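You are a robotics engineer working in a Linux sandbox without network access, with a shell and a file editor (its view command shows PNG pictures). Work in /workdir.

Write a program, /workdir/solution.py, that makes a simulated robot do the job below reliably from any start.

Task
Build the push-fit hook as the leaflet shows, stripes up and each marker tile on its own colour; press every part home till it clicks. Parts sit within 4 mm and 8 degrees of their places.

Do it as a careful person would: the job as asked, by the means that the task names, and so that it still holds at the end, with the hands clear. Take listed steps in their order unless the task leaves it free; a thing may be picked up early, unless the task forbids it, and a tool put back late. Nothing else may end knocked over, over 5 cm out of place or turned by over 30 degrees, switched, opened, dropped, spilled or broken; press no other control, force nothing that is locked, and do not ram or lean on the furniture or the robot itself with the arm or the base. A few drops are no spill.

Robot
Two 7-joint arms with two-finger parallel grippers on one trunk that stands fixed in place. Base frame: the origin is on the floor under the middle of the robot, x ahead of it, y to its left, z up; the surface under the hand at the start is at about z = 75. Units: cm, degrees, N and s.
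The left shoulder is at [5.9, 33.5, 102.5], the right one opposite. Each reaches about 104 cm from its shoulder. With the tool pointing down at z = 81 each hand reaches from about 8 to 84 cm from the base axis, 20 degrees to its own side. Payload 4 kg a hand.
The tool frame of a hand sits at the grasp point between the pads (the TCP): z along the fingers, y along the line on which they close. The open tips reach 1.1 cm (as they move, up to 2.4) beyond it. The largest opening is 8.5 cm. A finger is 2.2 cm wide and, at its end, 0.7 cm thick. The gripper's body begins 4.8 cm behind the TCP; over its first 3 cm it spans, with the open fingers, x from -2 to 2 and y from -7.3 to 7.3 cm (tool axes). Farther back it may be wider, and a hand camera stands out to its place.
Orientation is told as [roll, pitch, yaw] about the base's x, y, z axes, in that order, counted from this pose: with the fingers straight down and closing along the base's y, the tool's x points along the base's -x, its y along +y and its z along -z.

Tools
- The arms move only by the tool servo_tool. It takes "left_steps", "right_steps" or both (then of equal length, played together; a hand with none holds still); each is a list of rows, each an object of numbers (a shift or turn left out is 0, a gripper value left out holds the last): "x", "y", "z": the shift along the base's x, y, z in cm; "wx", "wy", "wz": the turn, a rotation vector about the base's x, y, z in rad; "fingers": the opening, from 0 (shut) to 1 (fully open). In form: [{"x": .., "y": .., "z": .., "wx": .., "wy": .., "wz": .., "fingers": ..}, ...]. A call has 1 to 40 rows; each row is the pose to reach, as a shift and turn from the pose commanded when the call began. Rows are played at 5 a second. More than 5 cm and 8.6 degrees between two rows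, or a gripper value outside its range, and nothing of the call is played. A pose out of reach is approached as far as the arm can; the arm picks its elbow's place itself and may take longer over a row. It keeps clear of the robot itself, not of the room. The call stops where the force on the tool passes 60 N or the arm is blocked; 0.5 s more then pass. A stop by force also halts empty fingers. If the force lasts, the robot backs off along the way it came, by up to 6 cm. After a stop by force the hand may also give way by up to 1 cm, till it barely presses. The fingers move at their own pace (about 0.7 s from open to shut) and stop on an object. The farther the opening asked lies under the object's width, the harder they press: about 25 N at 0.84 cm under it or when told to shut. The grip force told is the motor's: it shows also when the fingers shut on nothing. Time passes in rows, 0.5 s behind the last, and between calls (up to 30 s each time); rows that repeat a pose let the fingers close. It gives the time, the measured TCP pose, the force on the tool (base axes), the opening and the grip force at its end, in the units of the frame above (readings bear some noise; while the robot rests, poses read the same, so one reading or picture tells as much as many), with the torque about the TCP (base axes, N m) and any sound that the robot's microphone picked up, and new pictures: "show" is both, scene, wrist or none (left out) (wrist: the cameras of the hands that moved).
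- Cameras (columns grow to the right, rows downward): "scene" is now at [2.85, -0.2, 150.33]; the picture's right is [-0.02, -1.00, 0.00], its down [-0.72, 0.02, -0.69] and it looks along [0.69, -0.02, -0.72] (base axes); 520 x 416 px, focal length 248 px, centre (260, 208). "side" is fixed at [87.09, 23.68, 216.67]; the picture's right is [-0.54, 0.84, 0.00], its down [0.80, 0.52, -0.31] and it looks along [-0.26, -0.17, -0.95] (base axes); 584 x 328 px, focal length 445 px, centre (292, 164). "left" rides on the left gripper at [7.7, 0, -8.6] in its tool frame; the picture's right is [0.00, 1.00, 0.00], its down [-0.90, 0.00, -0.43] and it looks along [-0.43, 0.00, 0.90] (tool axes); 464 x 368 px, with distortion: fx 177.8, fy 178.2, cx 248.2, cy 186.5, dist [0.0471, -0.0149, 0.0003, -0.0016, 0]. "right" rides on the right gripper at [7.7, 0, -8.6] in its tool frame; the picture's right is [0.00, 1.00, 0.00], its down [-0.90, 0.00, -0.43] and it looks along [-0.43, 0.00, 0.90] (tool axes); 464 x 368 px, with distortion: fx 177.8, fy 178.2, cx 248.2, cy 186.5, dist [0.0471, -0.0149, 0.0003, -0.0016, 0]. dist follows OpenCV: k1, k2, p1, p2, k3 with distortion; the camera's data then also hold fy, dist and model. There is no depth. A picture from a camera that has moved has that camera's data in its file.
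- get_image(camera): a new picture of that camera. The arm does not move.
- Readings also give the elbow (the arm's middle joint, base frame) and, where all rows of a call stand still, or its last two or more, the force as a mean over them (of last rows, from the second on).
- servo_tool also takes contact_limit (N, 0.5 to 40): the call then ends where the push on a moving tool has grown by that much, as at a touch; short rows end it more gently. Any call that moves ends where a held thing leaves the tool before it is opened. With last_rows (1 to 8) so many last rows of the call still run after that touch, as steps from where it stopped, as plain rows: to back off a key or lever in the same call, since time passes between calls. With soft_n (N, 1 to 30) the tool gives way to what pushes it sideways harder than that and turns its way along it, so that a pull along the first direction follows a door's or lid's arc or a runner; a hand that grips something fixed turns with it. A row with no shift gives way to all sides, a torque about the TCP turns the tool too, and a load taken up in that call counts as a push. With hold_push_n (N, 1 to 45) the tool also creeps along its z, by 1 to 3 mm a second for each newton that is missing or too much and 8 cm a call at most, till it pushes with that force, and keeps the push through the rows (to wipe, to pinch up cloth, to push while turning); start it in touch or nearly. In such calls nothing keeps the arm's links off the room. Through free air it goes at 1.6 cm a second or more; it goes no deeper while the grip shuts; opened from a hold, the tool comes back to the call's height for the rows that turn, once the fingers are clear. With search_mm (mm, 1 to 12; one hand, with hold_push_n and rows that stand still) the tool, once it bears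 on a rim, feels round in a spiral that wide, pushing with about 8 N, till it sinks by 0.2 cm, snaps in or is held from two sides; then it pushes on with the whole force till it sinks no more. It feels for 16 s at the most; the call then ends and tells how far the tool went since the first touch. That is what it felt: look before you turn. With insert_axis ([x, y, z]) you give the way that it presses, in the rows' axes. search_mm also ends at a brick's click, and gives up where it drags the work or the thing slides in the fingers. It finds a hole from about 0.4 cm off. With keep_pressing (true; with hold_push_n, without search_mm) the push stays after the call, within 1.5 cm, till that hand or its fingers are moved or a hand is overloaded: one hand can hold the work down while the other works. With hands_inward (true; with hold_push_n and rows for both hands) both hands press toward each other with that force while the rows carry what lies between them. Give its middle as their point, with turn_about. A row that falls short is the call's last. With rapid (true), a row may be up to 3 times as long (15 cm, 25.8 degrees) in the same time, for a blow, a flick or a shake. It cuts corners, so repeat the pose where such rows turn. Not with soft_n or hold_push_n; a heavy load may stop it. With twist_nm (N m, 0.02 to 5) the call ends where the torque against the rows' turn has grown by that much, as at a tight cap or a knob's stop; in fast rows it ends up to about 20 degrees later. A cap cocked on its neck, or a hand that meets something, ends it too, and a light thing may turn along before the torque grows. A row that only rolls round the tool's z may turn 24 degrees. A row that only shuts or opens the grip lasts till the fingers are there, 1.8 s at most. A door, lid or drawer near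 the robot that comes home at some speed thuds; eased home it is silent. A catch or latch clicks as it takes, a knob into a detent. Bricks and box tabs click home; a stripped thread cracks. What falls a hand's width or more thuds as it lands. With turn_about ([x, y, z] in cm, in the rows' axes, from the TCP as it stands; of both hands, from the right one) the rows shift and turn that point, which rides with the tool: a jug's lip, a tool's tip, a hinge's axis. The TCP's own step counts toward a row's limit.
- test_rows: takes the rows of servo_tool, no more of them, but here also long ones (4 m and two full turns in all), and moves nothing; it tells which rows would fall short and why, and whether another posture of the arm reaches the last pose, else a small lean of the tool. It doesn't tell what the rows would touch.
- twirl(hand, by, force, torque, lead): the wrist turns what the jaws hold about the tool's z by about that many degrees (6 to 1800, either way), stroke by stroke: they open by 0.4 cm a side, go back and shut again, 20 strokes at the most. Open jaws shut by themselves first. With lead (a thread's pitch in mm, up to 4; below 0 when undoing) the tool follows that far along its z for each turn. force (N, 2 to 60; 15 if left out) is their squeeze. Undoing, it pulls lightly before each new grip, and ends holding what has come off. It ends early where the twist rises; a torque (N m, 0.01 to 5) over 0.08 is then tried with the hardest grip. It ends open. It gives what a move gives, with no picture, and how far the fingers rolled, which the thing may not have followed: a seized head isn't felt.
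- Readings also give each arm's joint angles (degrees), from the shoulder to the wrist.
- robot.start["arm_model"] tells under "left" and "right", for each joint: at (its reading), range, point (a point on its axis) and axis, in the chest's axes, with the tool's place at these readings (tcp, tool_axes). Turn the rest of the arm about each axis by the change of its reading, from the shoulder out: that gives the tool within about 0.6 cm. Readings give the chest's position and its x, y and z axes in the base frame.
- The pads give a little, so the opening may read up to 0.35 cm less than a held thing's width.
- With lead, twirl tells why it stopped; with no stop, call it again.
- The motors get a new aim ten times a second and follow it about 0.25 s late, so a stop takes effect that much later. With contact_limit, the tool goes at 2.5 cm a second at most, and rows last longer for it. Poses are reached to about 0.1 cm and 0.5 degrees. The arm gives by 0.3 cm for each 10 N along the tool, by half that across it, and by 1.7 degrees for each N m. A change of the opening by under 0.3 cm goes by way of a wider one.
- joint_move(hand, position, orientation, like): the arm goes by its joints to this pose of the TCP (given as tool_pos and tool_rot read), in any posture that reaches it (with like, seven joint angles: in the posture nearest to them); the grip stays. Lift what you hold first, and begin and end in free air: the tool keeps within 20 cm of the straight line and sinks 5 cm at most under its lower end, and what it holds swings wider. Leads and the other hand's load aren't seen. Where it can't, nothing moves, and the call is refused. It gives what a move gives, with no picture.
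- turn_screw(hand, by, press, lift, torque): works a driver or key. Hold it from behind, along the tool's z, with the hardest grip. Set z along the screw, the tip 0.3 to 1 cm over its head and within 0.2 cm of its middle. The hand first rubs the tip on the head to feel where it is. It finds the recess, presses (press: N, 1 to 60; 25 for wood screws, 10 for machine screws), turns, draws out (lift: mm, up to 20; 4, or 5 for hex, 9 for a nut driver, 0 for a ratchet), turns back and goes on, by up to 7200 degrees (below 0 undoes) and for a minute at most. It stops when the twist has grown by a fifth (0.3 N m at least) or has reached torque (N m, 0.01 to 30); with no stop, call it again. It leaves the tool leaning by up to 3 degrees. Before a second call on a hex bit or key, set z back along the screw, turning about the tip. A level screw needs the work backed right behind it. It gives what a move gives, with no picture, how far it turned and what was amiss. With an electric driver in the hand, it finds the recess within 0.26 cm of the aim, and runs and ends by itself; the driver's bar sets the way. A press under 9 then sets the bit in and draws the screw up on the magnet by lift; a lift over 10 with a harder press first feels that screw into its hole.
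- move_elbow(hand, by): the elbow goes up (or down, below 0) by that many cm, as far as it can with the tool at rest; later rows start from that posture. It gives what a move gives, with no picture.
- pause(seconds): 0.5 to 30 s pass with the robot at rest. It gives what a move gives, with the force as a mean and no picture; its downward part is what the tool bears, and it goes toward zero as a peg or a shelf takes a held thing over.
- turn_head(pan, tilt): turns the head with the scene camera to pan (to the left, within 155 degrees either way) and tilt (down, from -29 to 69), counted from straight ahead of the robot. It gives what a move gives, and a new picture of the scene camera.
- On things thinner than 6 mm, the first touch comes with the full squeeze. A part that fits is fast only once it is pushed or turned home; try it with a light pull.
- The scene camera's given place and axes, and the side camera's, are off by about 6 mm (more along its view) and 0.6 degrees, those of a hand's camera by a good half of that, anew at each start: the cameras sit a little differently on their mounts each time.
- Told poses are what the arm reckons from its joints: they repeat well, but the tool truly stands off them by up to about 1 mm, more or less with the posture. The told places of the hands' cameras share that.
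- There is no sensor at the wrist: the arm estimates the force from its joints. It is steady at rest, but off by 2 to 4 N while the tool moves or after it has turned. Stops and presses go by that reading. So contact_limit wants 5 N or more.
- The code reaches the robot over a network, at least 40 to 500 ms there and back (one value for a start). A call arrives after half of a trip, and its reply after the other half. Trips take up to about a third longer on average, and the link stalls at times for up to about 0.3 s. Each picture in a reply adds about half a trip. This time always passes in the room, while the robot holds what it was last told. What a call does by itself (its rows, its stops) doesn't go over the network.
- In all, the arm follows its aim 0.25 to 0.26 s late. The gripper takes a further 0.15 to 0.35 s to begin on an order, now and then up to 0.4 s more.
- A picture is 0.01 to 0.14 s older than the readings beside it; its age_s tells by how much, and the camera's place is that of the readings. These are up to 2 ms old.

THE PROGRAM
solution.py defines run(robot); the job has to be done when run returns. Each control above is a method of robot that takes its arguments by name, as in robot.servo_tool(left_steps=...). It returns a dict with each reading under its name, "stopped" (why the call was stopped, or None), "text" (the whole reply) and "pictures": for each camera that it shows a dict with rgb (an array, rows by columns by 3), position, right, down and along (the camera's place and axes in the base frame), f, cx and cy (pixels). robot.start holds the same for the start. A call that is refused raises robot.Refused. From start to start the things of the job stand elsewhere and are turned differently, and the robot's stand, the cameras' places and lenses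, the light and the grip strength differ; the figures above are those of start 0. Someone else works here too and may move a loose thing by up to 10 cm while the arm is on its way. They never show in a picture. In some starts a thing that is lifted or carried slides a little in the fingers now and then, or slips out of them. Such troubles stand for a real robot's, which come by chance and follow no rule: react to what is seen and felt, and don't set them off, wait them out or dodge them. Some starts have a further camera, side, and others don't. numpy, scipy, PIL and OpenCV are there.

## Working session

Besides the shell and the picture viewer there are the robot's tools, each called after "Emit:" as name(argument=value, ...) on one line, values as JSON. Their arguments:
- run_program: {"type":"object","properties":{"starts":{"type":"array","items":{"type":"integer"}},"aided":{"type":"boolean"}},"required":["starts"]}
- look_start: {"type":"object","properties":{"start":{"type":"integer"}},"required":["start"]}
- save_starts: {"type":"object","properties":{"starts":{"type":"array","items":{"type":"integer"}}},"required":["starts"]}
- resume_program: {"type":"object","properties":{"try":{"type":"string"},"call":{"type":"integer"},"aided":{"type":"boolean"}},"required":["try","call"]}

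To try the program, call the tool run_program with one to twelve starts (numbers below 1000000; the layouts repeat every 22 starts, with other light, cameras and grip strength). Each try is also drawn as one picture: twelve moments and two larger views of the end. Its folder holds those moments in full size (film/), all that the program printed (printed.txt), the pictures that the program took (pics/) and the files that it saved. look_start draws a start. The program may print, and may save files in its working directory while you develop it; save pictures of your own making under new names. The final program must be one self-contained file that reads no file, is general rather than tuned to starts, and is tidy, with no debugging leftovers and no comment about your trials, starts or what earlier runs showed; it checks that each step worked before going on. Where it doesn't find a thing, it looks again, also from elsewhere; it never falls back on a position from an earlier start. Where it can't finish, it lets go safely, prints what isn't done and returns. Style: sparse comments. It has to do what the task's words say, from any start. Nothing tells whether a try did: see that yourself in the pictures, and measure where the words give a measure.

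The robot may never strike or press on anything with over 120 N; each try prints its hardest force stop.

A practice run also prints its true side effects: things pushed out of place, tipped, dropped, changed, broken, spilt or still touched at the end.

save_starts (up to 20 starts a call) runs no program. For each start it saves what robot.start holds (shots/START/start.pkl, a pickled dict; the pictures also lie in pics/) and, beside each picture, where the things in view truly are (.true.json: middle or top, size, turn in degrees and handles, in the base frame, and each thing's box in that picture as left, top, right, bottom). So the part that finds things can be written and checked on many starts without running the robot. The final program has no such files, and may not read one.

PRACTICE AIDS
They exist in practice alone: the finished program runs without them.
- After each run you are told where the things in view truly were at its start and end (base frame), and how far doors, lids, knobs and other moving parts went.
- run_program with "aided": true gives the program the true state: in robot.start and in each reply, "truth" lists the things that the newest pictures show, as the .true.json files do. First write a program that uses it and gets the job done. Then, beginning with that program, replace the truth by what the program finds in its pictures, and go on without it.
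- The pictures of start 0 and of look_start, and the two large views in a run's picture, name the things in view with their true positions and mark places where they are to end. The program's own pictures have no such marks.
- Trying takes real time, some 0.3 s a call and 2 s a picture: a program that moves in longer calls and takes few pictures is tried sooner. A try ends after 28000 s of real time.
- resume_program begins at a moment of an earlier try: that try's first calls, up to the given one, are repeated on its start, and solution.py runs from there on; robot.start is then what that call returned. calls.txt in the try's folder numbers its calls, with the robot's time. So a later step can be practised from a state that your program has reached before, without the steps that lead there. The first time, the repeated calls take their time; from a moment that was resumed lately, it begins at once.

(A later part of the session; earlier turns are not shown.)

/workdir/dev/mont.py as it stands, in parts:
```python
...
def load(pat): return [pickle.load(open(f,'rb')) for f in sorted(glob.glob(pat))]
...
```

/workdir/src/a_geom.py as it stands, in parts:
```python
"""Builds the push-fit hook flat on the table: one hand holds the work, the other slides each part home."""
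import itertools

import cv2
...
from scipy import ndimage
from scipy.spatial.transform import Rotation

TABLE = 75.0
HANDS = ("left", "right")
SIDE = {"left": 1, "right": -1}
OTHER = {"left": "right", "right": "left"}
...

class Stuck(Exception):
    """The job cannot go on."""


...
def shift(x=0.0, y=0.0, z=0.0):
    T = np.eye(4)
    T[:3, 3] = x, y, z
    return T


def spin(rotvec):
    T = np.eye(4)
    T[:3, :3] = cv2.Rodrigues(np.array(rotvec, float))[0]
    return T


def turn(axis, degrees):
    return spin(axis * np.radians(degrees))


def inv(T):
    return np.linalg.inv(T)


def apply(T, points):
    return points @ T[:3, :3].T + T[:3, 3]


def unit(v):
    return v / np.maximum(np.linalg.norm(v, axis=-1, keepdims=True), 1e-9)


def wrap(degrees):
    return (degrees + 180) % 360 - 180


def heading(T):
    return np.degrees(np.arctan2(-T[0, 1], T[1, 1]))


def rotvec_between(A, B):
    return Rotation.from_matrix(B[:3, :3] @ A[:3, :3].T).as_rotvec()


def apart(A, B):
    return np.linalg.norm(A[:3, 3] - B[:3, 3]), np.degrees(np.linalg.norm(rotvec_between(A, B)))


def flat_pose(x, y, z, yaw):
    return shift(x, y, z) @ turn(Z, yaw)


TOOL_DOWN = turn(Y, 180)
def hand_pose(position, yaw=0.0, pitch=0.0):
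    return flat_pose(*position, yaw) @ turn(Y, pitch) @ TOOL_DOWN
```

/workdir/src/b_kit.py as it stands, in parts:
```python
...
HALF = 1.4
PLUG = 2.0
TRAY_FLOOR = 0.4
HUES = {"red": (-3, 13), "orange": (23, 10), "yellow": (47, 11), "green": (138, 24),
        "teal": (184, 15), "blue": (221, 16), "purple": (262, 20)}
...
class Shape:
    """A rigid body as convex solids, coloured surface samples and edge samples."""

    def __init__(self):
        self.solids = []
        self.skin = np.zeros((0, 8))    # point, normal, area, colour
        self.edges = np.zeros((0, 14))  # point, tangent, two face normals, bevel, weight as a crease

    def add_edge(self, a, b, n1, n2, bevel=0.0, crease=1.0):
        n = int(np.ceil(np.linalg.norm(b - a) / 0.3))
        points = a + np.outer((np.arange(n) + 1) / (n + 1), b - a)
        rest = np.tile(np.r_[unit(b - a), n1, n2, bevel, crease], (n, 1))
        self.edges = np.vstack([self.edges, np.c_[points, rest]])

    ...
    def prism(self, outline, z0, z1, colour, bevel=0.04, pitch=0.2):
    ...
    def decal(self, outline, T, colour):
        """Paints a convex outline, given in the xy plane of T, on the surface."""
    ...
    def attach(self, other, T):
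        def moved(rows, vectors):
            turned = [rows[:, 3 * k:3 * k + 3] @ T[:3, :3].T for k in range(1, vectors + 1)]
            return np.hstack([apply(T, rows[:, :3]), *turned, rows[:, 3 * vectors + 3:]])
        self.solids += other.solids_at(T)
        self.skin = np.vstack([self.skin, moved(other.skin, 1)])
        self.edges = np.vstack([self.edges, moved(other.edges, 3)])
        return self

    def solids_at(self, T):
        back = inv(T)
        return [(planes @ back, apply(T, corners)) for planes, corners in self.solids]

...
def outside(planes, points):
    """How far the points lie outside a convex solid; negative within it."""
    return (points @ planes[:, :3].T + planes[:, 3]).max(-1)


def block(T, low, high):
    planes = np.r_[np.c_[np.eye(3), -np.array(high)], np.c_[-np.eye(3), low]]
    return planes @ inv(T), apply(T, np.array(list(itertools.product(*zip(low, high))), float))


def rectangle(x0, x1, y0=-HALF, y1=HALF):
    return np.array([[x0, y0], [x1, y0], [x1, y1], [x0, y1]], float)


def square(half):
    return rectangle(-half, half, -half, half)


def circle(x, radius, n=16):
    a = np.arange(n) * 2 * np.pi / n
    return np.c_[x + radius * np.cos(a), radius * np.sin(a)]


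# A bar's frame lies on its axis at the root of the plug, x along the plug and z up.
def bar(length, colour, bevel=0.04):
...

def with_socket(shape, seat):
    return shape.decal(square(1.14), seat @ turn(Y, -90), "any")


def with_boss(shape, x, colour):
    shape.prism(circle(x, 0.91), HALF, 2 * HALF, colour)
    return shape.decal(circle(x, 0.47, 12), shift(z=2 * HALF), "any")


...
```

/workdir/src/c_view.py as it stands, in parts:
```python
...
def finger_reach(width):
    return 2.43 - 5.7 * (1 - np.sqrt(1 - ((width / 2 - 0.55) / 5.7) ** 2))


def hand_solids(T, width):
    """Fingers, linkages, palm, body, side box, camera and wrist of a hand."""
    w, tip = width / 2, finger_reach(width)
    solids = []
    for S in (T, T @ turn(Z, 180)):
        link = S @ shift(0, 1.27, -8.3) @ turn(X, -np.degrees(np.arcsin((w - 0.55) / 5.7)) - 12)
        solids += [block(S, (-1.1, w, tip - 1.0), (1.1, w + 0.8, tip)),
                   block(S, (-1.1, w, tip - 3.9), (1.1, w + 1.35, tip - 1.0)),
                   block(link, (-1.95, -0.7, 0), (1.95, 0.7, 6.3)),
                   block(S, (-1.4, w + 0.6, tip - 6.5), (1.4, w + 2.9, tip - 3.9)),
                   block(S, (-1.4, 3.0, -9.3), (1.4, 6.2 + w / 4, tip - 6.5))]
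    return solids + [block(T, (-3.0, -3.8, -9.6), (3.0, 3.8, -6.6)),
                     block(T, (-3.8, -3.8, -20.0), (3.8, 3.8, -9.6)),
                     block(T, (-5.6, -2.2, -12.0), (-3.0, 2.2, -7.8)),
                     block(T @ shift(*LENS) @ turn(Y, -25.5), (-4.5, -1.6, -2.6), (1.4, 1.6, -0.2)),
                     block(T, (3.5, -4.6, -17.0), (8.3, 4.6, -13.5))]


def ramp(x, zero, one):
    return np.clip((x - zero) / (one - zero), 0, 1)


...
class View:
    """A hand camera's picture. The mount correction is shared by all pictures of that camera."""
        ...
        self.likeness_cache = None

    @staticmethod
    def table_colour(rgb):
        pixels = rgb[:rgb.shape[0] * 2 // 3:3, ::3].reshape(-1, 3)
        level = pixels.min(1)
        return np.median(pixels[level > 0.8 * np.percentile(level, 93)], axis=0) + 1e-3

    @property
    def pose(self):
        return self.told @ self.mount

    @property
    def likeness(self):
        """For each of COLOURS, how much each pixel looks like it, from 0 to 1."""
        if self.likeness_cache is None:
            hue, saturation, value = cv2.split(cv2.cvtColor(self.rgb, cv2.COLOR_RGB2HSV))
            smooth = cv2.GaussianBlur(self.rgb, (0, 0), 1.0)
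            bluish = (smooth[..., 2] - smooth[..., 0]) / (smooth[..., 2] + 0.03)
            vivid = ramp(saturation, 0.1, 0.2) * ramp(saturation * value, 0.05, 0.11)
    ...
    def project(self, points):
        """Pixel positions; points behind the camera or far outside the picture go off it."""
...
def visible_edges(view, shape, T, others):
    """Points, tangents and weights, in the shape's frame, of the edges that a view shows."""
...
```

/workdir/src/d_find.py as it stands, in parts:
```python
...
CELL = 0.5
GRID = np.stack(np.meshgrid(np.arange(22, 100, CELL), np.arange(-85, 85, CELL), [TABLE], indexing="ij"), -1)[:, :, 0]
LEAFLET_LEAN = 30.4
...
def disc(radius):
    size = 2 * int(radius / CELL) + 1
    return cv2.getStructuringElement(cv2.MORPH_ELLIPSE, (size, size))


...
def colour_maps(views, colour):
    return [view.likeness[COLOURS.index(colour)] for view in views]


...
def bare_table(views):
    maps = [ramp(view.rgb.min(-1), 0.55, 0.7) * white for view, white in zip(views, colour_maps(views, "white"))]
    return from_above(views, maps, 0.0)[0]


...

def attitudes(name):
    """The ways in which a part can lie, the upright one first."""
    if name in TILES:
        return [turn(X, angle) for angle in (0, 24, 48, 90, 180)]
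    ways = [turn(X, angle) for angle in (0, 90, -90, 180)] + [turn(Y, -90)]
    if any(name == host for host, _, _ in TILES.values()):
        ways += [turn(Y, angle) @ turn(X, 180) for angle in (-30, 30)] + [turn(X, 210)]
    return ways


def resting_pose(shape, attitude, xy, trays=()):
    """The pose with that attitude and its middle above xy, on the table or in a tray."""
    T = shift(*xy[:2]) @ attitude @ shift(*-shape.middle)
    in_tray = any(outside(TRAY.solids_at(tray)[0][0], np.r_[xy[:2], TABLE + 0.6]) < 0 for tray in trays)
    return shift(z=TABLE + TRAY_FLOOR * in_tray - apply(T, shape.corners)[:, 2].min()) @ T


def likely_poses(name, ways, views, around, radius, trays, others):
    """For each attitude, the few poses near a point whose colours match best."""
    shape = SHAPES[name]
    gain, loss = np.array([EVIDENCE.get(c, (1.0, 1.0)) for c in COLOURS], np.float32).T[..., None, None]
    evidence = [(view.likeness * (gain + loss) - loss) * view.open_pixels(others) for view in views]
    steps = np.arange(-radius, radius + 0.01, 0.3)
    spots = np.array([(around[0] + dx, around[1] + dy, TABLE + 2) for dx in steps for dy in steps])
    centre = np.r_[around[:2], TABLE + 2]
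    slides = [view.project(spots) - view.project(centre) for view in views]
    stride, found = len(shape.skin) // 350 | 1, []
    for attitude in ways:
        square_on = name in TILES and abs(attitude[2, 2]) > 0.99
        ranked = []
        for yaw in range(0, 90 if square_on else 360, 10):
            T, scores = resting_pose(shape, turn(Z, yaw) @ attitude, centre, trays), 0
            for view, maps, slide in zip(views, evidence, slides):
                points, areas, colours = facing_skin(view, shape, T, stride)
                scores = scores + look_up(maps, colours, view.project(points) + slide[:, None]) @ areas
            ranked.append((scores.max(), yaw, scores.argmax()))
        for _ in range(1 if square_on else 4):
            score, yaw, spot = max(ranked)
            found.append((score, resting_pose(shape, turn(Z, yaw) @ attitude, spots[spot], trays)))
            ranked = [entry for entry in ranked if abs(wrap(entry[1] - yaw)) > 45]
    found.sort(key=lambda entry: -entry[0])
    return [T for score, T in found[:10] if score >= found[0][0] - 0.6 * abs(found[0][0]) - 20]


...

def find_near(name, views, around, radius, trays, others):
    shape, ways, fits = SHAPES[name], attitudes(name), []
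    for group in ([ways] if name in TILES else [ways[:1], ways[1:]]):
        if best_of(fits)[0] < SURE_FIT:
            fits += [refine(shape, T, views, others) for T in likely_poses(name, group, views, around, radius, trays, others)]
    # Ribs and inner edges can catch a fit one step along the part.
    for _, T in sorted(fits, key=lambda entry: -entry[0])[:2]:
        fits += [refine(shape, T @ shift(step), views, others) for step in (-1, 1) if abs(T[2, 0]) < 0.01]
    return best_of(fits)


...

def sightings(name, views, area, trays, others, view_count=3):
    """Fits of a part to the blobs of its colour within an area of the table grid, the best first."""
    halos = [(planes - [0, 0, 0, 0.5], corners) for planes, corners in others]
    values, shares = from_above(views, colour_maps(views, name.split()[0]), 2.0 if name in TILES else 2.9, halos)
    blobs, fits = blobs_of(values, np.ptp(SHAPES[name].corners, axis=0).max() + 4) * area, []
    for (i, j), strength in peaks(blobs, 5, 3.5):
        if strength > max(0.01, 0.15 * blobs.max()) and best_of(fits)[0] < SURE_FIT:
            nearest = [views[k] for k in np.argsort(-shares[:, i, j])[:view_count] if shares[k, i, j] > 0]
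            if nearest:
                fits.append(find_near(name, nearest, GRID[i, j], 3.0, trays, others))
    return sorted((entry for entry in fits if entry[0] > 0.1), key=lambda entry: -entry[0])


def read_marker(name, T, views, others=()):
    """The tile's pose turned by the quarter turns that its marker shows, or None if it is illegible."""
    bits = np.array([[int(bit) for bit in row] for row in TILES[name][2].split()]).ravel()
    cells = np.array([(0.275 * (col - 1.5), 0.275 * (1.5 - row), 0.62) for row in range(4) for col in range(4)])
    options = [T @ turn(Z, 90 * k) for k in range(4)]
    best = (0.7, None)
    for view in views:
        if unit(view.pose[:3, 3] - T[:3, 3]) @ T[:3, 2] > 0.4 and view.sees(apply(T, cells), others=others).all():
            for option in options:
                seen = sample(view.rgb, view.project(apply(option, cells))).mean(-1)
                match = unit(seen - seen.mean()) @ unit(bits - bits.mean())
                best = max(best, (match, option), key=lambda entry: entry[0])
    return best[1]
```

```bash
cd /workdir && python - <<'E'
s=open('src/b_kit.py').read()
s=s.replace('''    """A rigid body as convex solids, coloured surface samples and edge samples."""

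    def __init__(self):
        self.solids = []
''','''    """A rigid body as convex solids, coloured surface samples, edge samples and places to pinch it."""

    def __init__(self, colour, middle=(0, 0, 0), attitudes=(np.eye(4),)):
        self.colour, self.middle = colour, np.array(middle, float)
        self.attitudes = list(attitudes)  # the ways in which it can lie, the upright one first
        self.marker = None
        self.solids = []
        self.pinches = []               # frame with y along the closing line, width, cost
''')
s=s.replace('''        self.solids += other.solids_at(T)
''','''        self.solids += other.solids_at(T)
        self.pinches += [(T @ frame, width, cost) for frame, width, cost in other.pinches if abs(frame[2, 1]) < 0.5]
''')
s=s.replace('''    @property
    def middle(self):
        return (self.corners.min(0) + self.corners.max(0)) / 2
''','''    @property
    def points(self):
        return np.vstack([self.corners, self.edges[::2, :3], self.skin[::17, :3]])
''')
a=s.index("# A bar's frame"); b=s.index('def with_socket')
s=s[:a]+'''ON_END = turn(Y, -90)
BAR_ATTITUDES = [turn(X, angle) for angle in (0, 90, -90, 180)] + [ON_END]


def pinches_along(x0, x1):
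    stations = np.linspace(x0, x1, 1 + int(round((x0 - x1) / 1.2)))
    return [(shift(x) @ turn(X, roll), 2 * HALF, 0.0) for x in stations for roll in (0, 90)]


# A bar's frame lies on its axis at the root of the plug, x along the plug and z up.
def bar(length, colour, paint=None, bevel=0.04):
    shape = Shape(colour, ((PLUG - length) / 2, 0, 0), BAR_ATTITUDES)
    shape.pinches = pinches_along(-1.3, min(-1.3, 1.0 - length))
    shape.prism(rectangle(-length, 0), -HALF, HALF, paint or colour, bevel)
    shape.prism(rectangle(0, PLUG, -1.1, 1.1), -1.1, 1.1, "grey", 0.15)
    return shape.decal(circle(0.9, 0.28, 8), shift(z=1.15), "any")


'''+s[b:]
a=s.index("def with_boss"); 
s=s[:a]+'''def with_boss(shape, x):
    shape.attitudes += [turn(Y, angle) @ turn(X, 180) for angle in (-30, 30)] + [turn(X, 210)]
    shape.prism(circle(x, 0.91), HALF, 2 * HALF, shape.colour)
    return shape.decal(circle(x, 0.47, 12), shift(z=2 * HALF), "any")


# Each of these gives a shape and the seat of the next part in the chain.
def tube(length, colour):
    shape = bar(length, colour, "white").decal(rectangle(0.2 - length, -0.2, -0.5, 0.5), shift(z=HALF + 0.02), colour)
    return with_socket(shape, shift(-length)), shift(-length)


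def tee(colour):
    return with_socket(with_boss(bar(4.6, colour), -1.2), shift(-4.6)), shift(-4.6)


def elbow(colour, boss):
    shape = bar(4.4, colour).prism(rectangle(-4.4, -1.6, HALF, 3.6), -HALF, HALF, colour)
    seam = (abs(shape.edges[:, 1] - HALF) < 0.01) & (shape.edges[:, 0] < -1.59)
    shape.edges, shape.middle[1] = shape.edges[~seam], 1.1
    shape.pinches = [(shift(-0.2), 2 * HALF, 0.3), (shift(-3.4, 1.1), 5.0, 0.3),
                     (flat_pose(-3.0, 2.8, 0, 90), 2 * HALF, 0.3), (shift(-1.3) @ turn(X, 90), 2 * HALF, 0.0),
                     (shift(-0.5) @ turn(X, 90), 2 * HALF, 0.3), (shift(-3.0, 2.5) @ turn(X, 90), 2 * HALF, 0.3)]
    seat = flat_pose(-3.0, 3.6, 0, -90)
    return with_socket(with_boss(shape, -3.0) if boss else shape, seat), seat


def handle():
    shape = Shape("black", (-5, 0, 0), BAR_ATTITUDES)
    shape.pinches = pinches_along(-1.3, -8.7)
    shape.prism(rectangle(-7.8, 0), -HALF, HALF, "black").prism(rectangle(-10, -7.8), -HALF, HALF, "white")
    for x in np.linspace(-2.9, -7.1, 5):
        shape.decal(rectangle(x - 0.2, x + 0.2, -1.1, 1.1), shift(z=HALF + 0.02), "grey")
    return with_socket(with_socket(shape, turn(Z, 180)), shift(-10)), shift(-10)


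# A tile's frame lies in the middle of its plate, with the peg along -z.
def tile(colour, marker):
    shape = Shape(colour, (0, 0, -0.6), [turn(X, angle) for angle in (0, 24, 48, 90, 180)])
    shape.marker = np.array([int(bit) for bit in marker.replace(" ", "")])
    shape.pinches = [(turn(Z, yaw), 2 * HALF, 0.0) for yaw in (0, 90)]
    shape.prism(square(HALF), -0.6, 0.6, colour, 0.08).prism(circle(0, 0.4, 12), -0.6 - PEG, -0.6, "grey")
    return shape.decal(square(1.09), shift(z=0.61), "any").decal(square(0.825), shift(z=0.61), "print")


HANDLE, CAP = "handle", "grey cap"
CHAIN = {HANDLE: handle(), "orange tube": tube(9.5, "orange"), "red tee": tee("red"),
         "purple tube": tube(7.5, "purple"), "green elbow": elbow("green", True), "teal tube": tube(5.5, "teal"),
         "blue tee": tee("blue"), "black elbow": elbow("black", False), "yellow tube": tube(4.0, "yellow"),
         "orange tip": (bar(3.0, "orange", bevel=0.35), shift())}
# Each tile's host, its boss there, and its marker as the leaflet shows it from above.
TILES = {"blue tile": ("blue tee", -1.2, "0011 0100 1110 0111"),
         "green tile": ("green elbow", -3.0, "0010 0101 1011 1011"),
         "red tile": ("red tee", -1.2, "0011 1100 0100 1111")}


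def lay_out_kit():
    """Shapes and places in the handle's frame, in the leaflet's order."""
    shapes, places, seat = {}, {}, shift()
    for name, (shape, onward) in CHAIN.items():
        shapes[name], places[name], seat = shape, seat, seat @ onward
    shapes[CAP], places[CAP] = bar(1.8, "grey", bevel=0.35), turn(Z, 180)
    for name, (host, x, marker) in TILES.items():
        shapes[name] = tile(shapes[host].colour, marker)
        places[name] = shift(*apply(places[host], np.array([x, 0, 2 * HALF + 0.6])))
    return shapes, places


SHAPES, PLACES = lay_out_kit()
TRAY = Shape("slate").prism(rectangle(-12, 12, -10.5, 10.5), 0, 1.3, "slate", 0.1, 1.0)
TRAY_RIM = np.vstack([TRAY.edges[TRAY.edges[:, 2] > 1.2][::2, :3] * scale for scale in (1, [0.96, 0.955, 1])])
TRAY_RINGS = np.vstack([np.c_[circle(-9.2, 0.9, 8) + [0, y], np.full(8, 1.8)] for y in (-6, 0, 6)])
'''
s=s.replace("PLUG = 2.0\n","PLUG = 2.0\nPEG = 1.2\n")
open('src/b_kit.py','w').write(s)

s=open('src/d_find.py').read()
a=s.index("def attitudes"); b=s.index("def resting_pose"); s=s[:a]+'''def floor_at(xy, trays):
    in_tray = any(outside(TRAY.solids_at(tray)[0][0], np.r_[xy[:2], TABLE + 0.6]) < 0 for tray in trays)
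    return TABLE + TRAY_FLOOR * in_tray


'''+s[b:]
s=s.replace('''    in_tray = any(outside(TRAY.solids_at(tray)[0][0], np.r_[xy[:2], TABLE + 0.6]) < 0 for tray in trays)
    return shift(z=TABLE + TRAY_FLOOR * in_tray - apply''','''    return shift(z=floor_at(xy, trays) - apply''')
s=s.replace("def likely_poses(name,","def likely_poses(shape,").replace('''best."""
    shape = SHAPES[name]
''','''best."""
''').replace("square_on = name in TILES and","square_on = shape.marker is not None and")
s=s.replace("def find_near(name,","def find_near(shape,").replace("shape, ways, fits = SHAPES[name], attitudes(name), []","ways, fits = shape.attitudes, []")
s=s.replace("([ways] if name in TILES else [ways[:1], ways[1:]]):\n        if best_of","([ways[:1], ways[1:]] if shape.marker is None else [ways]):\n        if group and best_of").replace("likely_poses(name,","likely_poses(shape,")
s=s.replace("def sightings(name,","def sightings(shape,").replace("colour_maps(views, name.split()[0]), 2.0 if name in TILES else 2.9,","colour_maps(views, shape.colour), 2.9 if shape.marker is None else 2.0,")
s=s.replace("np.ptp(SHAPES[name].corners, axis=0).max() + 4)","min(np.ptp(shape.corners, axis=0).max() + 4, 15))").replace("find_near(name,","find_near(shape,")
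s=s.replace("def read_marker(name,","def read_marker(shape,").replace('''    bits = np.array([[int(bit) for bit in row] for row in TILES[name][2].split()]).ravel()
''','').replace("unit(bits - bits.mean())","unit(shape.marker - shape.marker.mean())")
open('src/d_find.py','w').write(s)
s=open('src/c_view.py').read()
a=s.index("def hand_solids"); b=s.index("    return solids + [block")
s=s[:a]+'''def hand_solids(T, width, play=0.0):
    """Fingers (with room to open by the play), linkages, palm, body, side box, camera and wrist of a hand."""
    inner, w, tip = width / 2, width / 2 + play, finger_reach(width)
    solids = []
    for S in (T, T @ turn(Z, 180)):
        link = S @ shift(0, 1.27, -8.3) @ turn(X, -np.degrees(np.arcsin((w - 0.55) / 5.7)) - 12)
        solids += [block(S, (-1.1, inner, tip - 1.0), (1.1, w + 0.8, tip)),
                   block(S, (-1.1, inner, tip - 3.9), (1.1, w + 1.35, tip - 1.0)),
                   block(link, (-1.95, -0.7, 0), (1.95, 0.7, 6.3)),
                   block(S, (-1.4, inner + 0.6, tip - 6.5), (1.4, w + 2.9, tip - 3.9)),
                   block(S, (-1.4, 3.0, -9.3), (1.4, 6.2 + w / 4, tip - 6.5))]
'''+s[b:]
open('src/c_view.py','w').write(s)
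s=open('src/a_geom.py').read()
s=s.replace('''class Stuck(Exception):
    """The job cannot go on."""
''','''class Setback(Exception):
    """A step did not work out."""
''').replace("import itertools\n","import copy\nimport itertools\n").replace("from scipy.spatial.transform","from scipy.spatial import cKDTree\nfrom scipy.spatial.transform")
s+='''

def at_height(T, z):
    return shift(z=z - T[2, 3]) @ T


def tilt_of(T):
    return np.degrees(np.arccos(np.clip(T[2, 2], -1, 1)))


def blend(A, B, share):
    T = spin(share * rotvec_between(A, B)) @ A
    T[:3, 3] = A[:3, 3] + share * (B[:3, 3] - A[:3, 3])
    return T
'''
open('src/a_geom.py','w').write(s.replace("\n\n\n\n","\n\n\n"))
E
cat > src/e_arms.py <<'E'

# ---------------------------------------------------------------- the arms

UPPER_ARM, FOREARM, HAND_LENGTH = 42.1, 31.4, 31.0
FULL_OPENING = 8.5
TRANSIT = TABLE + 17


def arm_points(hand, T, swivel=25.0):
    """Shoulder, elbow and wrist for one or many hand poses, with the elbow up and swung outward."""
    shoulder = np.array([6.0, 33.2 * SIDE[hand], 102.5])
    wrist = T[..., :3, 3] - HAND_LENGTH * T[..., :3, 2]
    span, along = np.linalg.norm(wrist - shoulder, axis=-1, keepdims=True), unit(wrist - shoulder)
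    out = unit(np.cross(Z, along))
    a = np.minimum((span ** 2 + UPPER_ARM ** 2 - FOREARM ** 2) / (2 * span), UPPER_ARM - 0.01)
    s = np.radians(swivel) * SIDE[hand]
    elbow = shoulder + a * along + np.sqrt(UPPER_ARM ** 2 - a * a) * (np.cos(s) * np.cross(along, out) + np.sin(s) * out)
    return shoulder, elbow, wrist


def posture(hand, T):
    shoulder, elbow, wrist = arm_points(hand, T)
    links = [Z, unit(elbow - shoulder), unit(wrist - elbow), T[..., :3, 2]]
    hinges = [unit(np.cross(a, b)) for a, b in zip(links, links[1:])]
    bends = [np.arccos(np.clip((a * b).sum(-1), -1, 1)) for a, b in zip(links, links[1:])]
    rolls = [np.arctan2((np.cross(a, b) * axis).sum(-1), (a * b).sum(-1)) * SIDE[hand]
             for a, b, axis in zip([Y] + hinges, hinges + [-T[..., :3, 1]], [-Z] + links[1:])]
    return np.degrees([rolls[0], bends[0], rolls[1], bends[1], rolls[2], bends[2], rolls[3]])


def strain(hand, T):
    """A cost that rises toward the arm's limits and is infinite out of reach."""
    q, wrist = abs(posture(hand, T)), arm_points(hand, T)[2]
    room = np.min([q[3] - 18, 138 - q[3], 165 - q[4], 112 - q[5], q[5] - 8, 168 - q[6], 3 * (wrist[..., 0] - 22)], axis=0)
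    return np.where(room > 0, 1.5 * ramp(room, 30, 0) ** 2, np.inf)


def arm_line(hand, T):
    joints = [*arm_points(hand, T), T[:3, 3] - 20 * T[:3, 2]]
    return np.vstack([np.linspace(a, b, 8) for a, b in zip(joints, joints[1:])])


def sweep(hand, A, B):
    """Poses on the straight way from A to B, rolling the way round that the wrist allows."""
    axis = np.cross(A[:3, 2], B[:3, 2])
    lean = unit(axis) * np.arctan2(np.linalg.norm(axis), A[:3, 2] @ B[:3, 2])
    roll = heading(inv(spin(lean) @ A) @ B)
    wrist_turn = SIDE[hand] * (posture(hand, B)[6] - posture(hand, A)[6])
    roll = wrist_turn + wrap(roll - wrist_turn)
    poses = []
    for share in np.linspace(0, 1, 3 + int(max(apart(A, B)[0] / 3.6, np.hypot(roll, np.degrees(np.linalg.norm(lean))) / 7.5))):
        poses.append(spin(share * lean) @ A @ turn(Z, share * roll))
        poses[-1][:3, 3] = A[:3, 3] + share * (B[:3, 3] - A[:3, 3])
    return poses


def rest_pose(hand):
    return hand_pose((40, 46 * SIDE[hand], TRANSIT + 3), 120 * SIDE[hand])


class Arms:
    def __init__(self, robot):
        self.robot, self.state = robot, dict(robot.start)
        self.mounts = {hand: np.eye(4) for hand in HANDS}
        self.gripping = set()
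        self.clicked = False

    def call(self, tool, **arguments):
        try:
            reply = getattr(self.robot, tool)(**arguments)
        except self.robot.Refused as refusal:
            raise Setback(f"{tool} was refused: {refusal}") from refusal
        self.state.update(reply)
        self.clicked |= any(word in str(reply.get("heard")) for word in ("snap", "click"))
        return reply

    def pose(self, hand):
        T = shift(*self.state[hand + "_tool_pos"])
        T[:3, :3] = Rotation.from_euler("xyz", self.state[hand + "_tool_rot"], degrees=True).as_matrix()
        return T @ TOOL_DOWN

    def width(self, hand):
        return float(np.clip(self.state[hand + "_gripper_width"], 0, FULL_OPENING))

    def look(self, hand):
        picture = self.call("get_image", camera=hand)["pictures"][hand]
        return View(picture, self.mounts[hand], [s for h in HANDS for s in hand_solids(self.pose(h), self.width(h))])

    def follow(self, paths, speed=20.0, opening=None, **options):
        """Moves each hand through its poses; False if the motion was stopped."""
        tracks = {}
        for hand, poses in paths.items():
            tracks[hand] = []
            for A, B in zip([self.pose(hand)] + poses, poses):
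                distance, angle = apart(A, B)
                count = 1 + int(max(5 * distance / speed, angle / 8.2))
                tracks[hand] += [blend(A, B, (k + 1) / count) for k in range(count)]
        length = max(map(len, tracks.values())) + 1
        for rows in np.array_split(np.arange(length), 1 + length // 41):
            steps = {}
            for hand, track in tracks.items():
                start, fingers = self.pose(hand), {} if opening is None else {"fingers": min(opening / FULL_OPENING, 1.0)}
                moves = [np.r_[T[:3, 3] - start[:3, 3], rotvec_between(start, T)]
                         for T in (track[min(k, len(track) - 1)] for k in rows)]
                steps[hand + "_steps"] = [dict(zip(("x", "y", "z", "wx", "wy", "wz"), m.tolist()), **fingers) for m in moves]
            if self.call("servo_tool", **steps, **options)["stopped"]:
                return False
        return True

    def move(self, hand, *poses, **options):
        self.follow({hand: list(poses)}, **options)
        distance, angle = apart(self.pose(hand), poses[-1])
        if distance > 0.6 or angle > 3:
            raise Setback(f"the {hand} hand stopped {distance:.1f} cm and {angle:.0f} degrees short of its goal")

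    def feel(self, hand, goal, force, speed=2.5):
        """Moves until a touch; gives the way that is left."""
        self.follow({hand: [goal]}, speed, contact_limit=force)
        return apart(self.pose(hand), goal)[0]

    def open(self, hand, width):
        self.call("servo_tool", **{hand + "_steps": [{"fingers": min(width / FULL_OPENING, 1.0)}] * 2})
        self.gripping.discard(hand)

    def grip(self, hand, width):
        self.call("servo_tool", **{hand + "_steps": [{"fingers": 0.0}] * 2})
        self.gripping.add(hand)
        self.check_grip(hand, width)

    def check_grip(self, hand, width):
        if abs(self.width(hand) - width) > 0.45:
            raise Setback(f"the {hand} fingers are {self.width(hand):.1f} cm apart instead of {width:.1f}")

    def rise(self, hand):
        if self.pose(hand)[2, 3] < TRANSIT - 1:
            self.follow({hand: [at_height(self.pose(hand), TRANSIT)]})

    def swing(self, hand, T):
        """Crosses free air by the joints, which also restores the arm's posture."""
        self.rise(hand)
        angles = Rotation.from_matrix((T @ TOOL_DOWN)[:3, :3]).as_euler("xyz", degrees=True)
        try:
            self.call("joint_move", hand=hand, position=T[:3, 3].tolist(), orientation=angles.tolist(),
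                      like=posture(hand, T).tolist())
        except Setback:
            self.move(hand, *sweep(hand, self.pose(hand), T))

    def make_way(self, hand, goal):
        """Sends the other arm to rest if it is free and near this one's way."""
        other = OTHER[hand]
        mine = np.vstack([arm_line(hand, T) for T in sweep(hand, self.pose(hand), goal)])
        theirs = np.vstack([arm_line(other, self.pose(other)), self.pose(other)[:3, 3]])
        if other not in self.gripping and cKDTree(np.vstack([mine, goal[:3, 3]])[:, :2]).query(theirs[:, :2])[0].min() < 24:
            self.swing(other, rest_pose(other))

    def travel(self, hand, goal, opening=None):
        """Takes an empty hand to a pose above the things on the table."""
        self.make_way(hand, goal)
        here, other = self.pose(hand), OTHER[hand]
        if apart(here, goal)[0] < 12 and abs(posture(hand, goal) - self.state[hand + "_joint angles"]).max() < 35:
            level = max(here[2, 3], goal[2, 3])
            self.move(hand, at_height(here, level), at_height(goal, level), goal, opening=opening)
            return
        above = at_height(goal, max(goal[2, 3], TRANSIT))
        if other in self.gripping:
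            above = shift(*4 * unit(goal[:2, 3] - self.pose(other)[:2, 3])) @ above
        self.swing(hand, within_reach(hand, above))
        self.move(hand, goal, opening=opening)


def within_reach(hand, T):
    shoulder, _, wrist = arm_points(hand, T)
    excess = np.linalg.norm(wrist - shoulder) - (UPPER_ARM + FOREARM - 1.0)
    return shift(*max(excess, 0) * 1.2 * unit(shoulder[:2] - wrist[:2])) @ T
E
cat > src/f_plan.py <<'E'

# ---------------------------------------------------------------- planning grasps

HOVER = 5.0
RUN_UP = PLUG + 0.8
PLAY = 0.8  # the gap between an opened finger and the part


def hand_planes(width, play):
    return np.array([planes for planes, _ in hand_solids(np.eye(4), width, play)])


def hand_points(width, play=0.0):
    """Points along the edges of a hand's solids."""
    return np.vstack([np.linspace(corners[i], corners[i ^ bit], 2 + int(np.linalg.norm(corners[i] - corners[i ^ bit]) / 1.5))
                      for _, corners in hand_solids(np.eye(4), width, play) for i in (0, 3, 5, 6) for bit in (1, 2, 4)])


def clearance(planes, T, points):
    planes = planes @ inv(T)
    return (planes[..., :3] @ points.T + planes[..., 3:]).max(1).min(initial=9.0)


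def closeness(gaps, least, ample):
    """A cost that rises as a gap narrows and is infinite under the least."""
    return np.where(gaps < least, np.inf, ramp(gaps, ample, least))


class Grasps:
    """All the hand poses, in a shape's frame, that pinch it without touching it elsewhere."""

    def __init__(self, shape):
        entries, points = [], shape.points
        angles = range(0, 360, 15) if len(shape.attitudes) > 1 else range(120, 241, 15)
        for frame, width, cost in shape.pinches:
            planes = hand_planes(width + 0.4, PLAY - 0.2)
            near = points[np.linalg.norm(points - frame[:3, 3], axis=1) < 11][::2]
            for angle, flip, depth in itertools.product(angles, (0, 180), (1.05, 0.75, 0.45, 0.15)):
                T = frame @ turn(Y, angle) @ turn(Z, flip) @ shift(z=depth - finger_reach(width))
                if clearance(planes, T, near) > 0.15:
                    entries.append((T, frame[:3, 3], width, cost + 2.5 * (1.05 - depth) ** 2))
        self.poses, self.centres, self.widths, self.costs = map(np.array, zip(*entries))


class ArmModel:
    """A hand and its arm, for keeping two of them apart."""

    def __init__(self, hand, T, width):
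        self.pose, self.planes = T, hand_planes(width, PLAY)
        self.points, self.line = apply(T, hand_points(width, PLAY)), arm_line(hand, T)
        self.tree = cKDTree(self.line)

    def gap_to(self, other, offset=np.zeros(3)):
        return min(clearance(other.planes, other.pose, self.points + offset),
                   clearance(self.planes, self.pose, other.points - offset),
                   other.tree.query(self.line + offset)[0].min() - 10,
                   other.tree.query(self.points[::3] + offset)[0].min() - 5,
                   self.tree.query(other.points[::3] - offset)[0].min() - 5)


def staged(name):
    return PLACES[name] @ shift(-RUN_UP)


def working_zone(names):
    """Points of the table, in the handle's frame, that fingers and parts cover while these parts are joined."""
    zone = []
    for name in names:
        low, high = SHAPES[name].corners.min(0), SHAPES[name].corners.max(0)
        if name not in TILES:
            xs, ys = np.linspace(low[0] - RUN_UP, 0, 6), np.linspace(low[1] - 2.4, high[1] + 2.4, 4)
            zone += [apply(PLACES[name], np.array([x, y, 0])) for x in xs for y in ys]
    return np.reshape(zone, (-1, 3))


def on_grid(values, points):
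    cells = (points[..., :2] - GRID[0, 0, :2]) / CELL
    return ndimage.map_coordinates(values, np.moveaxis(cells, -1, 0), order=1)
E
cat > src/g_scene.py <<'E'

# ---------------------------------------------------------------- what is known of the table

class Scene:
    """Where things are. The handle stands for the whole work: joined parts become part of its shape."""

    def __init__(self):
        self.shapes, self.poses = copy.deepcopy(SHAPES), {}
        self.trays, self.leaflet, self.room = [], None, None
        self.grasp_cache = {}
        self.markers_read = set()

    def merge(self, name):
        self.shapes[HANDLE].attach(self.shapes.pop(name), PLACES[name]).attitudes = [np.eye(4)]
        self.poses.pop(name, None)
        self.grasp_cache.pop(HANDLE, None)

    def grasps(self, name):
        if name not in self.grasp_cache:
            self.grasp_cache[name] = Grasps(self.shapes[name])
        return self.grasp_cache[name]

    def middle(self, name):
        return apply(self.poses[name], self.shapes[name].middle)

    def solids(self, *without):
        return [s for name, T in self.poses.items() if name not in without for s in self.shapes[name].solids_at(T)]

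    def obstacles(self, *without):
        points = [apply(T, self.shapes[name].points) for name, T in self.poses.items() if name not in without]
        points += [apply(T, TRAY_RIM) for T in self.trays]
        points += [apply(T, TRAY_RINGS) for T in sorted(self.trays, key=lambda T: T[1, 3])[:1]]
        return np.vstack(points + [np.zeros((1, 3))])

    def gap_to_leaflet(self, points):
        if self.leaflet is None:
            return np.full(points.shape[:-1], 99.0)
        foot, half_width = self.leaflet
        local = apply(inv(foot @ turn(Y, LEAFLET_LEAN)), points)
        return np.maximum(-local[..., 0], abs(local[..., 1]) - half_width)

    def search_area(self):
        return (np.hypot(GRID[..., 0] - 6, abs(GRID[..., 1]) - 33) < 84) & (self.gap_to_leaflet(GRID) > 0.5)

    def map_room(self, views):
        """For each cell of the table, its distance from what has to stay where it is."""
        free = cv2.morphologyEx(bare_table(views), cv2.MORPH_CLOSE, disc(1.5)) > 0.5
        parts = np.vstack([apply(T, self.shapes[name].points) for name, T in self.poses.items()])
        free |= cKDTree(parts[:, :2]).query(GRID[..., :2], distance_upper_bound=4)[0] < 3.5
        for tray in self.trays:
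            free &= outside(TRAY.solids_at(tray)[0][0], GRID + 0.6 * Z) > 0
        self.room = ndimage.distance_transform_edt(free & (self.gap_to_leaflet(GRID) > 2.5), CELL) - CELL / 2

    def grasp_costs(self, name, T, wanted=True):
        """For each hand, how awkward each grasp is with the part at that pose."""
        grasps = self.grasps(name)
        hands = T @ grasps.poses
        tilt, roll = np.degrees([np.arccos(np.clip(-hands[:, 2, 2], -1, 1)), np.arcsin(np.clip(hands[:, 2, 1], -1, 1))])
        costs = np.full((2, len(hands)), np.inf)
        obstacles = self.obstacles(name)
        for width in set(grasps.widths):
            some = np.flatnonzero((tilt < 65) & (abs(roll) < 40) & (grasps.widths == width) & wanted)
            corners = np.vstack([corners for _, corners in hand_solids(np.eye(4), width, PLAY)])
            corners = corners @ hands[some, :3, :3].transpose(0, 2, 1) + hands[some, None, :3, 3]
            cost = grasps.costs[some] + (tilt[some] / 40) ** 2 + (roll[some] / 20) ** 2
            cost += 2 * closeness(self.gap_to_leaflet(corners).min(1), 1.5, 5)
            floor = floor_at(apply(T, self.shapes[name].middle), self.trays)
            cost[corners[..., 2].min(1) < floor + 0.25] = np.inf
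            cost += closeness(corners[:, -40:, 2].min(1) - floor, 1.2, 3)
            reach = np.array([np.maximum(strain(hand, hands[some]), strain(hand, shift(z=HOVER) @ hands[some])) for hand in HANDS])
            planes = hand_planes(width - 0.6, PLAY + 0.3)
            for k in np.flatnonzero(np.isfinite(cost + reach.min(0))):
                near = obstacles[((obstacles > corners[k].min(0) - 1) & (obstacles < corners[k].max(0) + 1)).all(1)]
                cost[k] += closeness(clearance(planes, hands[some[k]], near), 0.15, 0.9)
            costs[:, some] = cost + reach
        return costs

    def carry_costs(self, name, T):
        grasps, centre = self.grasps(name), self.shapes[name].skin[:, :3].mean(0)
        lever = np.linalg.norm(grasps.centres - centre, axis=1)
        wrists = np.array([posture(hand, T @ grasps.poses)[6] for hand in HANDS])
        return self.grasp_costs(name, T, lever < lever.min() + 5) + 0.1 * (lever - lever.min()), wrists

    def spare_spot(self, name, keep_free, near):
        """A roomy place for a part, off the given points and not far from another."""
        taken = np.vstack([self.obstacles(name), keep_free])
        room = np.minimum(self.room, cKDTree(taken[:, :2]).query(GRID[..., :2], distance_upper_bound=12)[0])
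        size = np.ptp(self.shapes[name].corners, axis=0).max() / 2
        merit = np.minimum(room, size + 5) - 0.12 * np.linalg.norm(GRID[..., :2] - near[:2], axis=-1)
        return GRID[np.unravel_index(merit.argmax(), merit.shape)]

    def plan_carry(self, name, goals, keep_free):
        """The first move (hand, grasp, pose of the part) on the cheapest way to one of the goals."""
        shape, poses = self.shapes[name], [self.poses[name], *goals]
        nodes = [self.carry_costs(name, T) for T in poses]

        def edge(a, b):
            return nodes[a][0] + nodes[b][0] + ((nodes[a][1] - nodes[b][1]) / 150) ** 2 + 4

        remaining = np.r_[np.inf, np.zeros(len(goals))]
        if min(edge(0, b).min() for b in range(1, len(poses))) > 14:
            spot = self.spare_spot(name, keep_free, np.array([48.0, 0.0]))
            if shape.marker is None:
                ways = shape.attitudes[:5]
            else:
                ways = [np.eye(4)] + [turn(X, angle) @ turn(Z, yaw) for angle in (48, 90) for yaw in range(0, 360, 90)]
            stops = [resting_pose(shape, turn(Z, yaw) @ way, spot) for way in ways for yaw in range(0, 360, 45)]
            poses += stops
            nodes += [self.carry_costs(name, T) for T in stops]
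            edges = np.array([[edge(a, b).min() for b in range(len(poses))] for a in range(len(poses))])
            remaining = np.r_[remaining, np.full(len(stops), np.inf)]
            for _ in range(3):
                remaining = np.minimum(remaining, (edges + remaining).min(1))
        total, b = min((edge(0, b).min() + remaining[b], b) for b in range(1, len(poses)))
        if not np.isfinite(total):
            raise Setback(f"no hand can move the {name} from where it lies")
        h, k = np.unravel_index(edge(0, b).argmin(), nodes[0][0].shape)
        return HANDS[h], k, poses[b]

    def plan_join(self, name, margin):
        """Hand and grasp for holding the work, and for pushing the part."""
        work = self.poses[HANDLE]
        seat = work @ PLACES[name]
        options = []
        for body, T in ((HANDLE, work), (name, seat)):
            offsets = apply(inv(seat) @ T, self.grasps(body).centres)
            costs = self.grasp_costs(body, T, (abs(offsets[:, 1]) < 8) & (offsets[:, 0] < 24))
            costs += 0.03 * abs(offsets[:, 0]) + 0.4 * np.maximum(abs(offsets[:, 1]) - 1.2, 0)
            if body == name:
                costs = np.maximum(costs, self.grasp_costs(name, work @ staged(name)))
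            options.append(costs)
        totals = np.array([options[0][h][:, None] + options[1][1 - h] for h in range(2)])
        pairs = np.argwhere(np.isfinite(totals))
        models, back = {}, -RUN_UP * seat[:3, 0]
        for h, i, k in pairs[np.argsort(totals[tuple(pairs.T)])]:
            holder, pusher = HANDS[h], HANDS[1 - h]
            for hand, body, T, index in ((holder, HANDLE, work, i), (pusher, name, seat, k)):
                if (hand, body, index) not in models:
                    grasps = self.grasps(body)
                    models[hand, body, index] = ArmModel(hand, T @ grasps.poses[index], grasps.widths[index])
            holding, pushing = models[holder, HANDLE, i], models[pusher, name, k]
            if holding.tree.query(pushing.line)[0].min() > 10 + margin and all(
                    pushing.gap_to(holding, offset) > margin
                    for offset in (seat[:3, 0], back, back + HOVER * Z, back + 2 * HOVER * Z)):
                return holder, i, pusher, k
        raise Setback(f"the hands find no room to join the {name}")

    def has_room(self, site, names):
        return on_grid(self.room, apply(site, working_zone(names))).min(initial=9.0) > 0.3

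    def plan_site(self, built, to_come):
        """Where the work should lie so that as many of the coming parts as possible can be joined there."""
        spots = GRID[::2, ::2].reshape(-1, 3)
        spots = spots[on_grid(self.room, spots) > 3]
        loose = [self.middle(name) for name in self.poses if name != HANDLE]
        gaps = cKDTree(np.reshape(loose + [np.zeros(3)], (-1, 3))[:, :2]).query(GRID[..., :2])[0]
        for count in range(len(to_come), 0, -1):
            zone, sites = working_zone(built + to_come[:count]), []
            for yaw in range(60, 121, 5):
                points = apply(turn(Z, yaw), zone) + spots[:, None]
                middle = apply(turn(Z, yaw), working_zone(CHAIN).mean(0)) + spots
                cost = 3 * closeness(on_grid(self.room, points).min(1), 0.7, 2.5) + ((yaw - 90) / 25) ** 2
                cost += (((middle[:, :2] - [53, -3]) / [8, 10]) ** 2).sum(1) + (on_grid(gaps, points).min(1) < 4)
                sites.append((cost.min(), flat_pose(*spots[cost.argmin(), :2], TABLE + HALF, yaw)))
            cost, site = min(sites, key=lambda entry: entry[0])
            if np.isfinite(cost):
                return site
        raise Setback("there is no room on the table for the hook")
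E
cat > dev/util.py <<'E'
import sys,glob,pickle,time
sys.path.insert(0,'/workdir/dev')
from mont import mont
for f in sorted(glob.glob('/workdir/src/*.py')): exec(compile(open(f).read(),f,'exec'))
np.set_printoptions(suppress=True,precision=2,linewidth=200)
exec(open('/workdir/dev/truth.py').read())
def hpose(r,h):
    T=shift(*r[h+'_tool_pos']); T[:3,:3]=Rotation.from_euler('xyz',r[h+'_tool_rot'],degrees=True).as_matrix(); return T@TOOL_DOWN
def mkviews(log,mounts=None):
    mounts=mounts or {h:np.eye(4) for h in HANDS}; V=[]
    for l in log:
        r=l['read']
        v=View(l['pic'],mounts[l['cam']],[s for h in HANDS for s in hand_solids(hpose(r,h),r[h+'_gripper_width'])]); v.cam=l['cam']; v.tag=l['tag']; V.append(v)
    return V,mounts
def others(P,n): return [s for m in P if m!=n for s in SHAPES[m].solids_at(P[m])]
def draw(v,items,s=3,crop=None):
    I=cv2.resize(np.clip(v.rgb*200,0,255).astype(np.uint8),None,fx=s,fy=s,interpolation=cv2.INTER_CUBIC)
    for shape,T,o in items:
        p,t,w=visible_edges(v,shape,T,o)
        for (x,y),ww in zip((v.project(apply(T,p))+.5)*s-.5,w): cv2.circle(I,(int(round(x)),int(round(y))),1 if s>2 else 0,(0,255,0) if ww>.5 else (255,0,255),-1)
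    if crop is not None:
        c=((v.project(crop[0])+.5)*s).astype(int); r=crop[1]
        I=cv2.getRectSubPix(I,(2*r,2*r),(float(c[0]),float(c[1])))
    return I
E
cat > dev/truth.py <<'E'
TN={n:n.replace('tube','striped tube').replace('tile','marker tile').replace('handle','tool handle').replace('cap','end cap') for n in SHAPES}
def bmid(n): c=SHAPES[n].corners; return (c.min(0)+c.max(0))/2
def tpose(n,truth):
    t=truth[TN[n]]
    yaw=t['yaw']+(0 if n==HANDLE else 180 if n=='blue tile' else 90)
    return flat_pose(*t['centre'],yaw)@shift(*-bmid(n))
def hs(T):
    return '(%.1f %.1f %.1f y%.0f p%.0f r%.0f)'%(*T[:3,3],heading(T),-np.degrees(np.arcsin(np.clip(-T[2,0],-1,1))),np.degrees(np.arcsin(np.clip(T[2,1],-1,1))))
E
cat > dev/t7.py <<'E'
from util import *
for s in sys.argv[2:]:
    f=glob.glob('runs/00[67]_start%s/log.pkl'%s)[0]
    mounts,Q,trays,lf,bt=pickle.load(open('tmp/world_%s.pkl'%s,'rb')); Q[HANDLE]=Q.pop('black handle')
    log=pickle.load(open(f,'rb')); V,_=mkviews(log,mounts); t0=time.time()
    S=Scene(); S.poses=Q; S.trays=[T if abs(heading(T))<90 else T@turn(Z,180) for T in trays]; S.leaflet=lf; S.map_room(V[:8])
    names=list(SHAPES); site=S.plan_site(names[:1],names[1:]); zone=apply(site,working_zone(names))
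    print(s,'F',[T[:2,3] for T in S.trays],'site',hs(site),[n for n in names if not S.has_room(site,[n])],'%.1fs'%(time.time()-t0))
    for n in TILES:
        if cKDTree(zone[:,:2]).query(S.middle(n)[:2])[0]<4: 
            p=S.spare_spot(n,zone,S.middle(n)); print(' move',n,S.middle(n),p); S.poses[n]=resting_pose(SHAPES[n],np.eye(4),p)
    if sys.argv[1]=='0': continue
    for n in names:
        t0=time.time(); goal=site if n==HANDLE else site@PLACES[n] if n in TILES else site@staged(n)
        h,k,T=S.plan_carry(n,[goal],zone); g=S.grasps(n); o='%-11s %s %s w%.1f %s'%(n,h[0],hs(S.poses[n]@g.poses[k]),g.widths[k],'' if T is goal else 'VIA'+hs(T))
        S.poses[n]=goal; t1=time.time()
        if n!=HANDLE and n not in TILES:
            a,i,b,k=S.plan_join(n,2.0); o+=' | hold %s %s push %s w%.1f'%(a[0],hs(site@S.grasps(HANDLE).poses[i]),hs(site@PLACES[n]@g.poses[k]),g.widths[k])
        if n!=HANDLE: S.merge(n)
        print(' ',o,'%.1f %.1fs'%(t1-t0,time.time()-t1))
E
export OMP_NUM_THREADS=1; python dev/t7.py 0 1 3 4 5 9 11 12 14 15 17 21 & python dev/t7.py 1 14 > tmp/o1.txt; wait; cat tmp/o1.txt
```

```text
1 F [array([ 65.92, -37.  ]), array([66.77, 33.94])] site (49.0 21.0 76.4 y120 p0 r0) [] 1.5s
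3 F [array([ 55.91, -42.  ]), array([56.74, 26.35])] site (39.0 13.0 76.4 y120 p0 r0) [] 1.7s
 move green tile [ 40.88 -15.37  76.2 ] [37.  -5.5 75. ]
 move red tile [ 48.62 -26.54  76.2 ] [ 37.  -36.5  75. ]
4 F [array([ 70.89, -27.03]), array([71.71, 46.09])] site (65.0 25.0 76.4 y95 p0 r0) [] 1.6s
 move green tile [49.78 -5.12 76.2 ] [50.5  9.  75. ]
 move red tile [62.77 12.13 76.2 ] [55.5 16.  75. ]
5 F [array([ 61.09, -37.24]), array([62.39, 35.33])] site (63.0 17.0 76.4 y85 p0 r0) [] 1.8s
 move red tile [ 57.67 -24.27  76.1 ] [ 70. -20.  75.]
9 F [array([ 65.92, -36.91]), array([66.08, 34.86])] site (63.0 17.0 76.4 y90 p0 r0) [] 1.6s
 move green tile [ 55.69 -15.9   76.2 ] [48.5  2.5 75. ]
11 F [array([ 66.04, -37.32]), array([65.87, 34.41])] site (63.0 16.0 76.4 y90 p0 r0) [] 1.6s
 move blue tile [ 51.83 -25.84  76.1 ] [ 47.5 -29.   75. ]
 move green tile [ 46.94 -14.95  76.2 ] [53.  0. 75.]
 move red tile [47.87 -6.93 76.2 ] [44.  -0.5 75. ]
12 F [array([ 71.  , -26.97]), array([71.85, 44.29])] site (68.0 26.0 76.4 y90 p0 r0) [] 1.8s
 move blue tile [68.77 -9.69 76.2 ] [78.5 -9.5 75. ]
 move red tile [ 55.52 -13.44  76.2 ] [ 51. -30.  75.]
14 F [array([ 71.29, -36.74]), array([71.79, 35.34])] site (65.0 17.0 76.4 y95 p0 r0) [] 1.6s
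 move blue tile [ 59.68 -20.09  76.2 ] [ 50.5 -29.   75. ]
15 F [array([ 66.07, -46.98]), array([67.22, 23.55])] site (49.0 12.0 76.4 y120 p0 r0) [] 1.5s
 move blue tile [ 52.44 -23.84  76.2 ] [ 46.5 -37.   75. ]
17 F [array([ 55.93, -41.89]), array([56.18, 28.24])] site (59.0 10.0 76.4 y90 p0 r0) [] 1.9s
 move green tile [ 52.29 -16.91  76.2 ] [48.5 -5.  75. ]
 move red tile [40.22 -8.91 76.2 ] [40.  -4.5 75. ]
21 F [array([ 60.95, -47.49]), array([62.31, 27.07])] site (65.0 9.0 76.4 y80 p0 r0) [] 1.6s
 move red tile [ 44.96 -18.72  76.2 ] [48. -3. 75.]
14 F [array([ 71.29, -36.74]), array([71.79, 35.34])] site (65.0 17.0 76.4 y95 p0 r0) [] 1.7s
 move blue tile [ 59.68 -20.09  76.2 ] [ 50.5 -29.   75. ]
  handle      l (65.5 -8.4 78.0 y-106 p-15 r0) w2.8  0.3 0.0s
  orange tube l (75.4 41.1 78.1 y167 p-0 r-0) w2.8  | hold l (65.3 13.2 77.7 y-85 p0 r0) push (66.6 -1.4 77.7 y95 p-0 r0) w2.8 0.2 0.4s
  red tee     r (75.8 -29.9 78.1 y-178 p-0 r0) w2.8  | hold l (65.8 8.3 77.7 y-85 p0 r0) push (67.0 -6.0 77.7 y95 p-0 r0) w2.8 0.1 0.3s
  purple tube l (74.8 34.6 78.1 y167 p-0 r-0) w2.8 VIA(54.9 5.9 76.4 y45 p0 r0) | hold l (66.1 4.5 77.7 y-85 p0 r0) push (67.3 -9.6 77.7 y95 p-0 r0) w2.8 2.2 0.5s
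  green elbow r (76.7 -40.2 78.1 y92 p0 r0) w2.8  | hold l (66.2 3.4 77.7 y-85 p0 r0) push (67.0 -18.0 77.4 y95 p-0 r0) w5.0 0.1 0.4s
  teal tube   l (75.8 27.8 78.4 y167 p15 r-0) w2.8  | hold l (67.2 -8.6 78.1 y95 p30 r0) push (59.5 -18.2 78.0 y5 p-15 r0) w2.8 0.1 2.0s
  blue tee    r (68.6 -30.1 78.1 y-178 p-0 r0) w2.8  | hold r (65.2 -17.7 77.7 y-175 p-0 r0) push (54.4 -18.7 78.1 y5 p-30 r0) w2.8 0.1 0.9s
  black elbow r (67.2 -40.5 78.1 y-89 p-0 r-0) w2.8  | hold r (63.1 -17.9 77.7 y-175 p0 r0) push (50.5 -17.9 77.7 y5 p-15 r0) w5.0 0.1 0.6sTraceback (most recent call last):
  File "/workdir/dev/t7.py", line 18, in <module>
    a,i,b,k=S.plan_join(n,2.0); o+=' | hold %s %s push %s w%.1f'%(a[0],hs(site@S.grasps(HANDLE).poses[i]),hs(site@PLACES[n]@g.poses[k]),g.widths[k])
            ~~~~~~~~~~~^^^^^^^
  File "/workdir/src/g_scene.py", line 146, in plan_join
    raise Setback(f"the hands find no room to join the {name}")
util.Setback: the hands find no room to join the yellow tube
```

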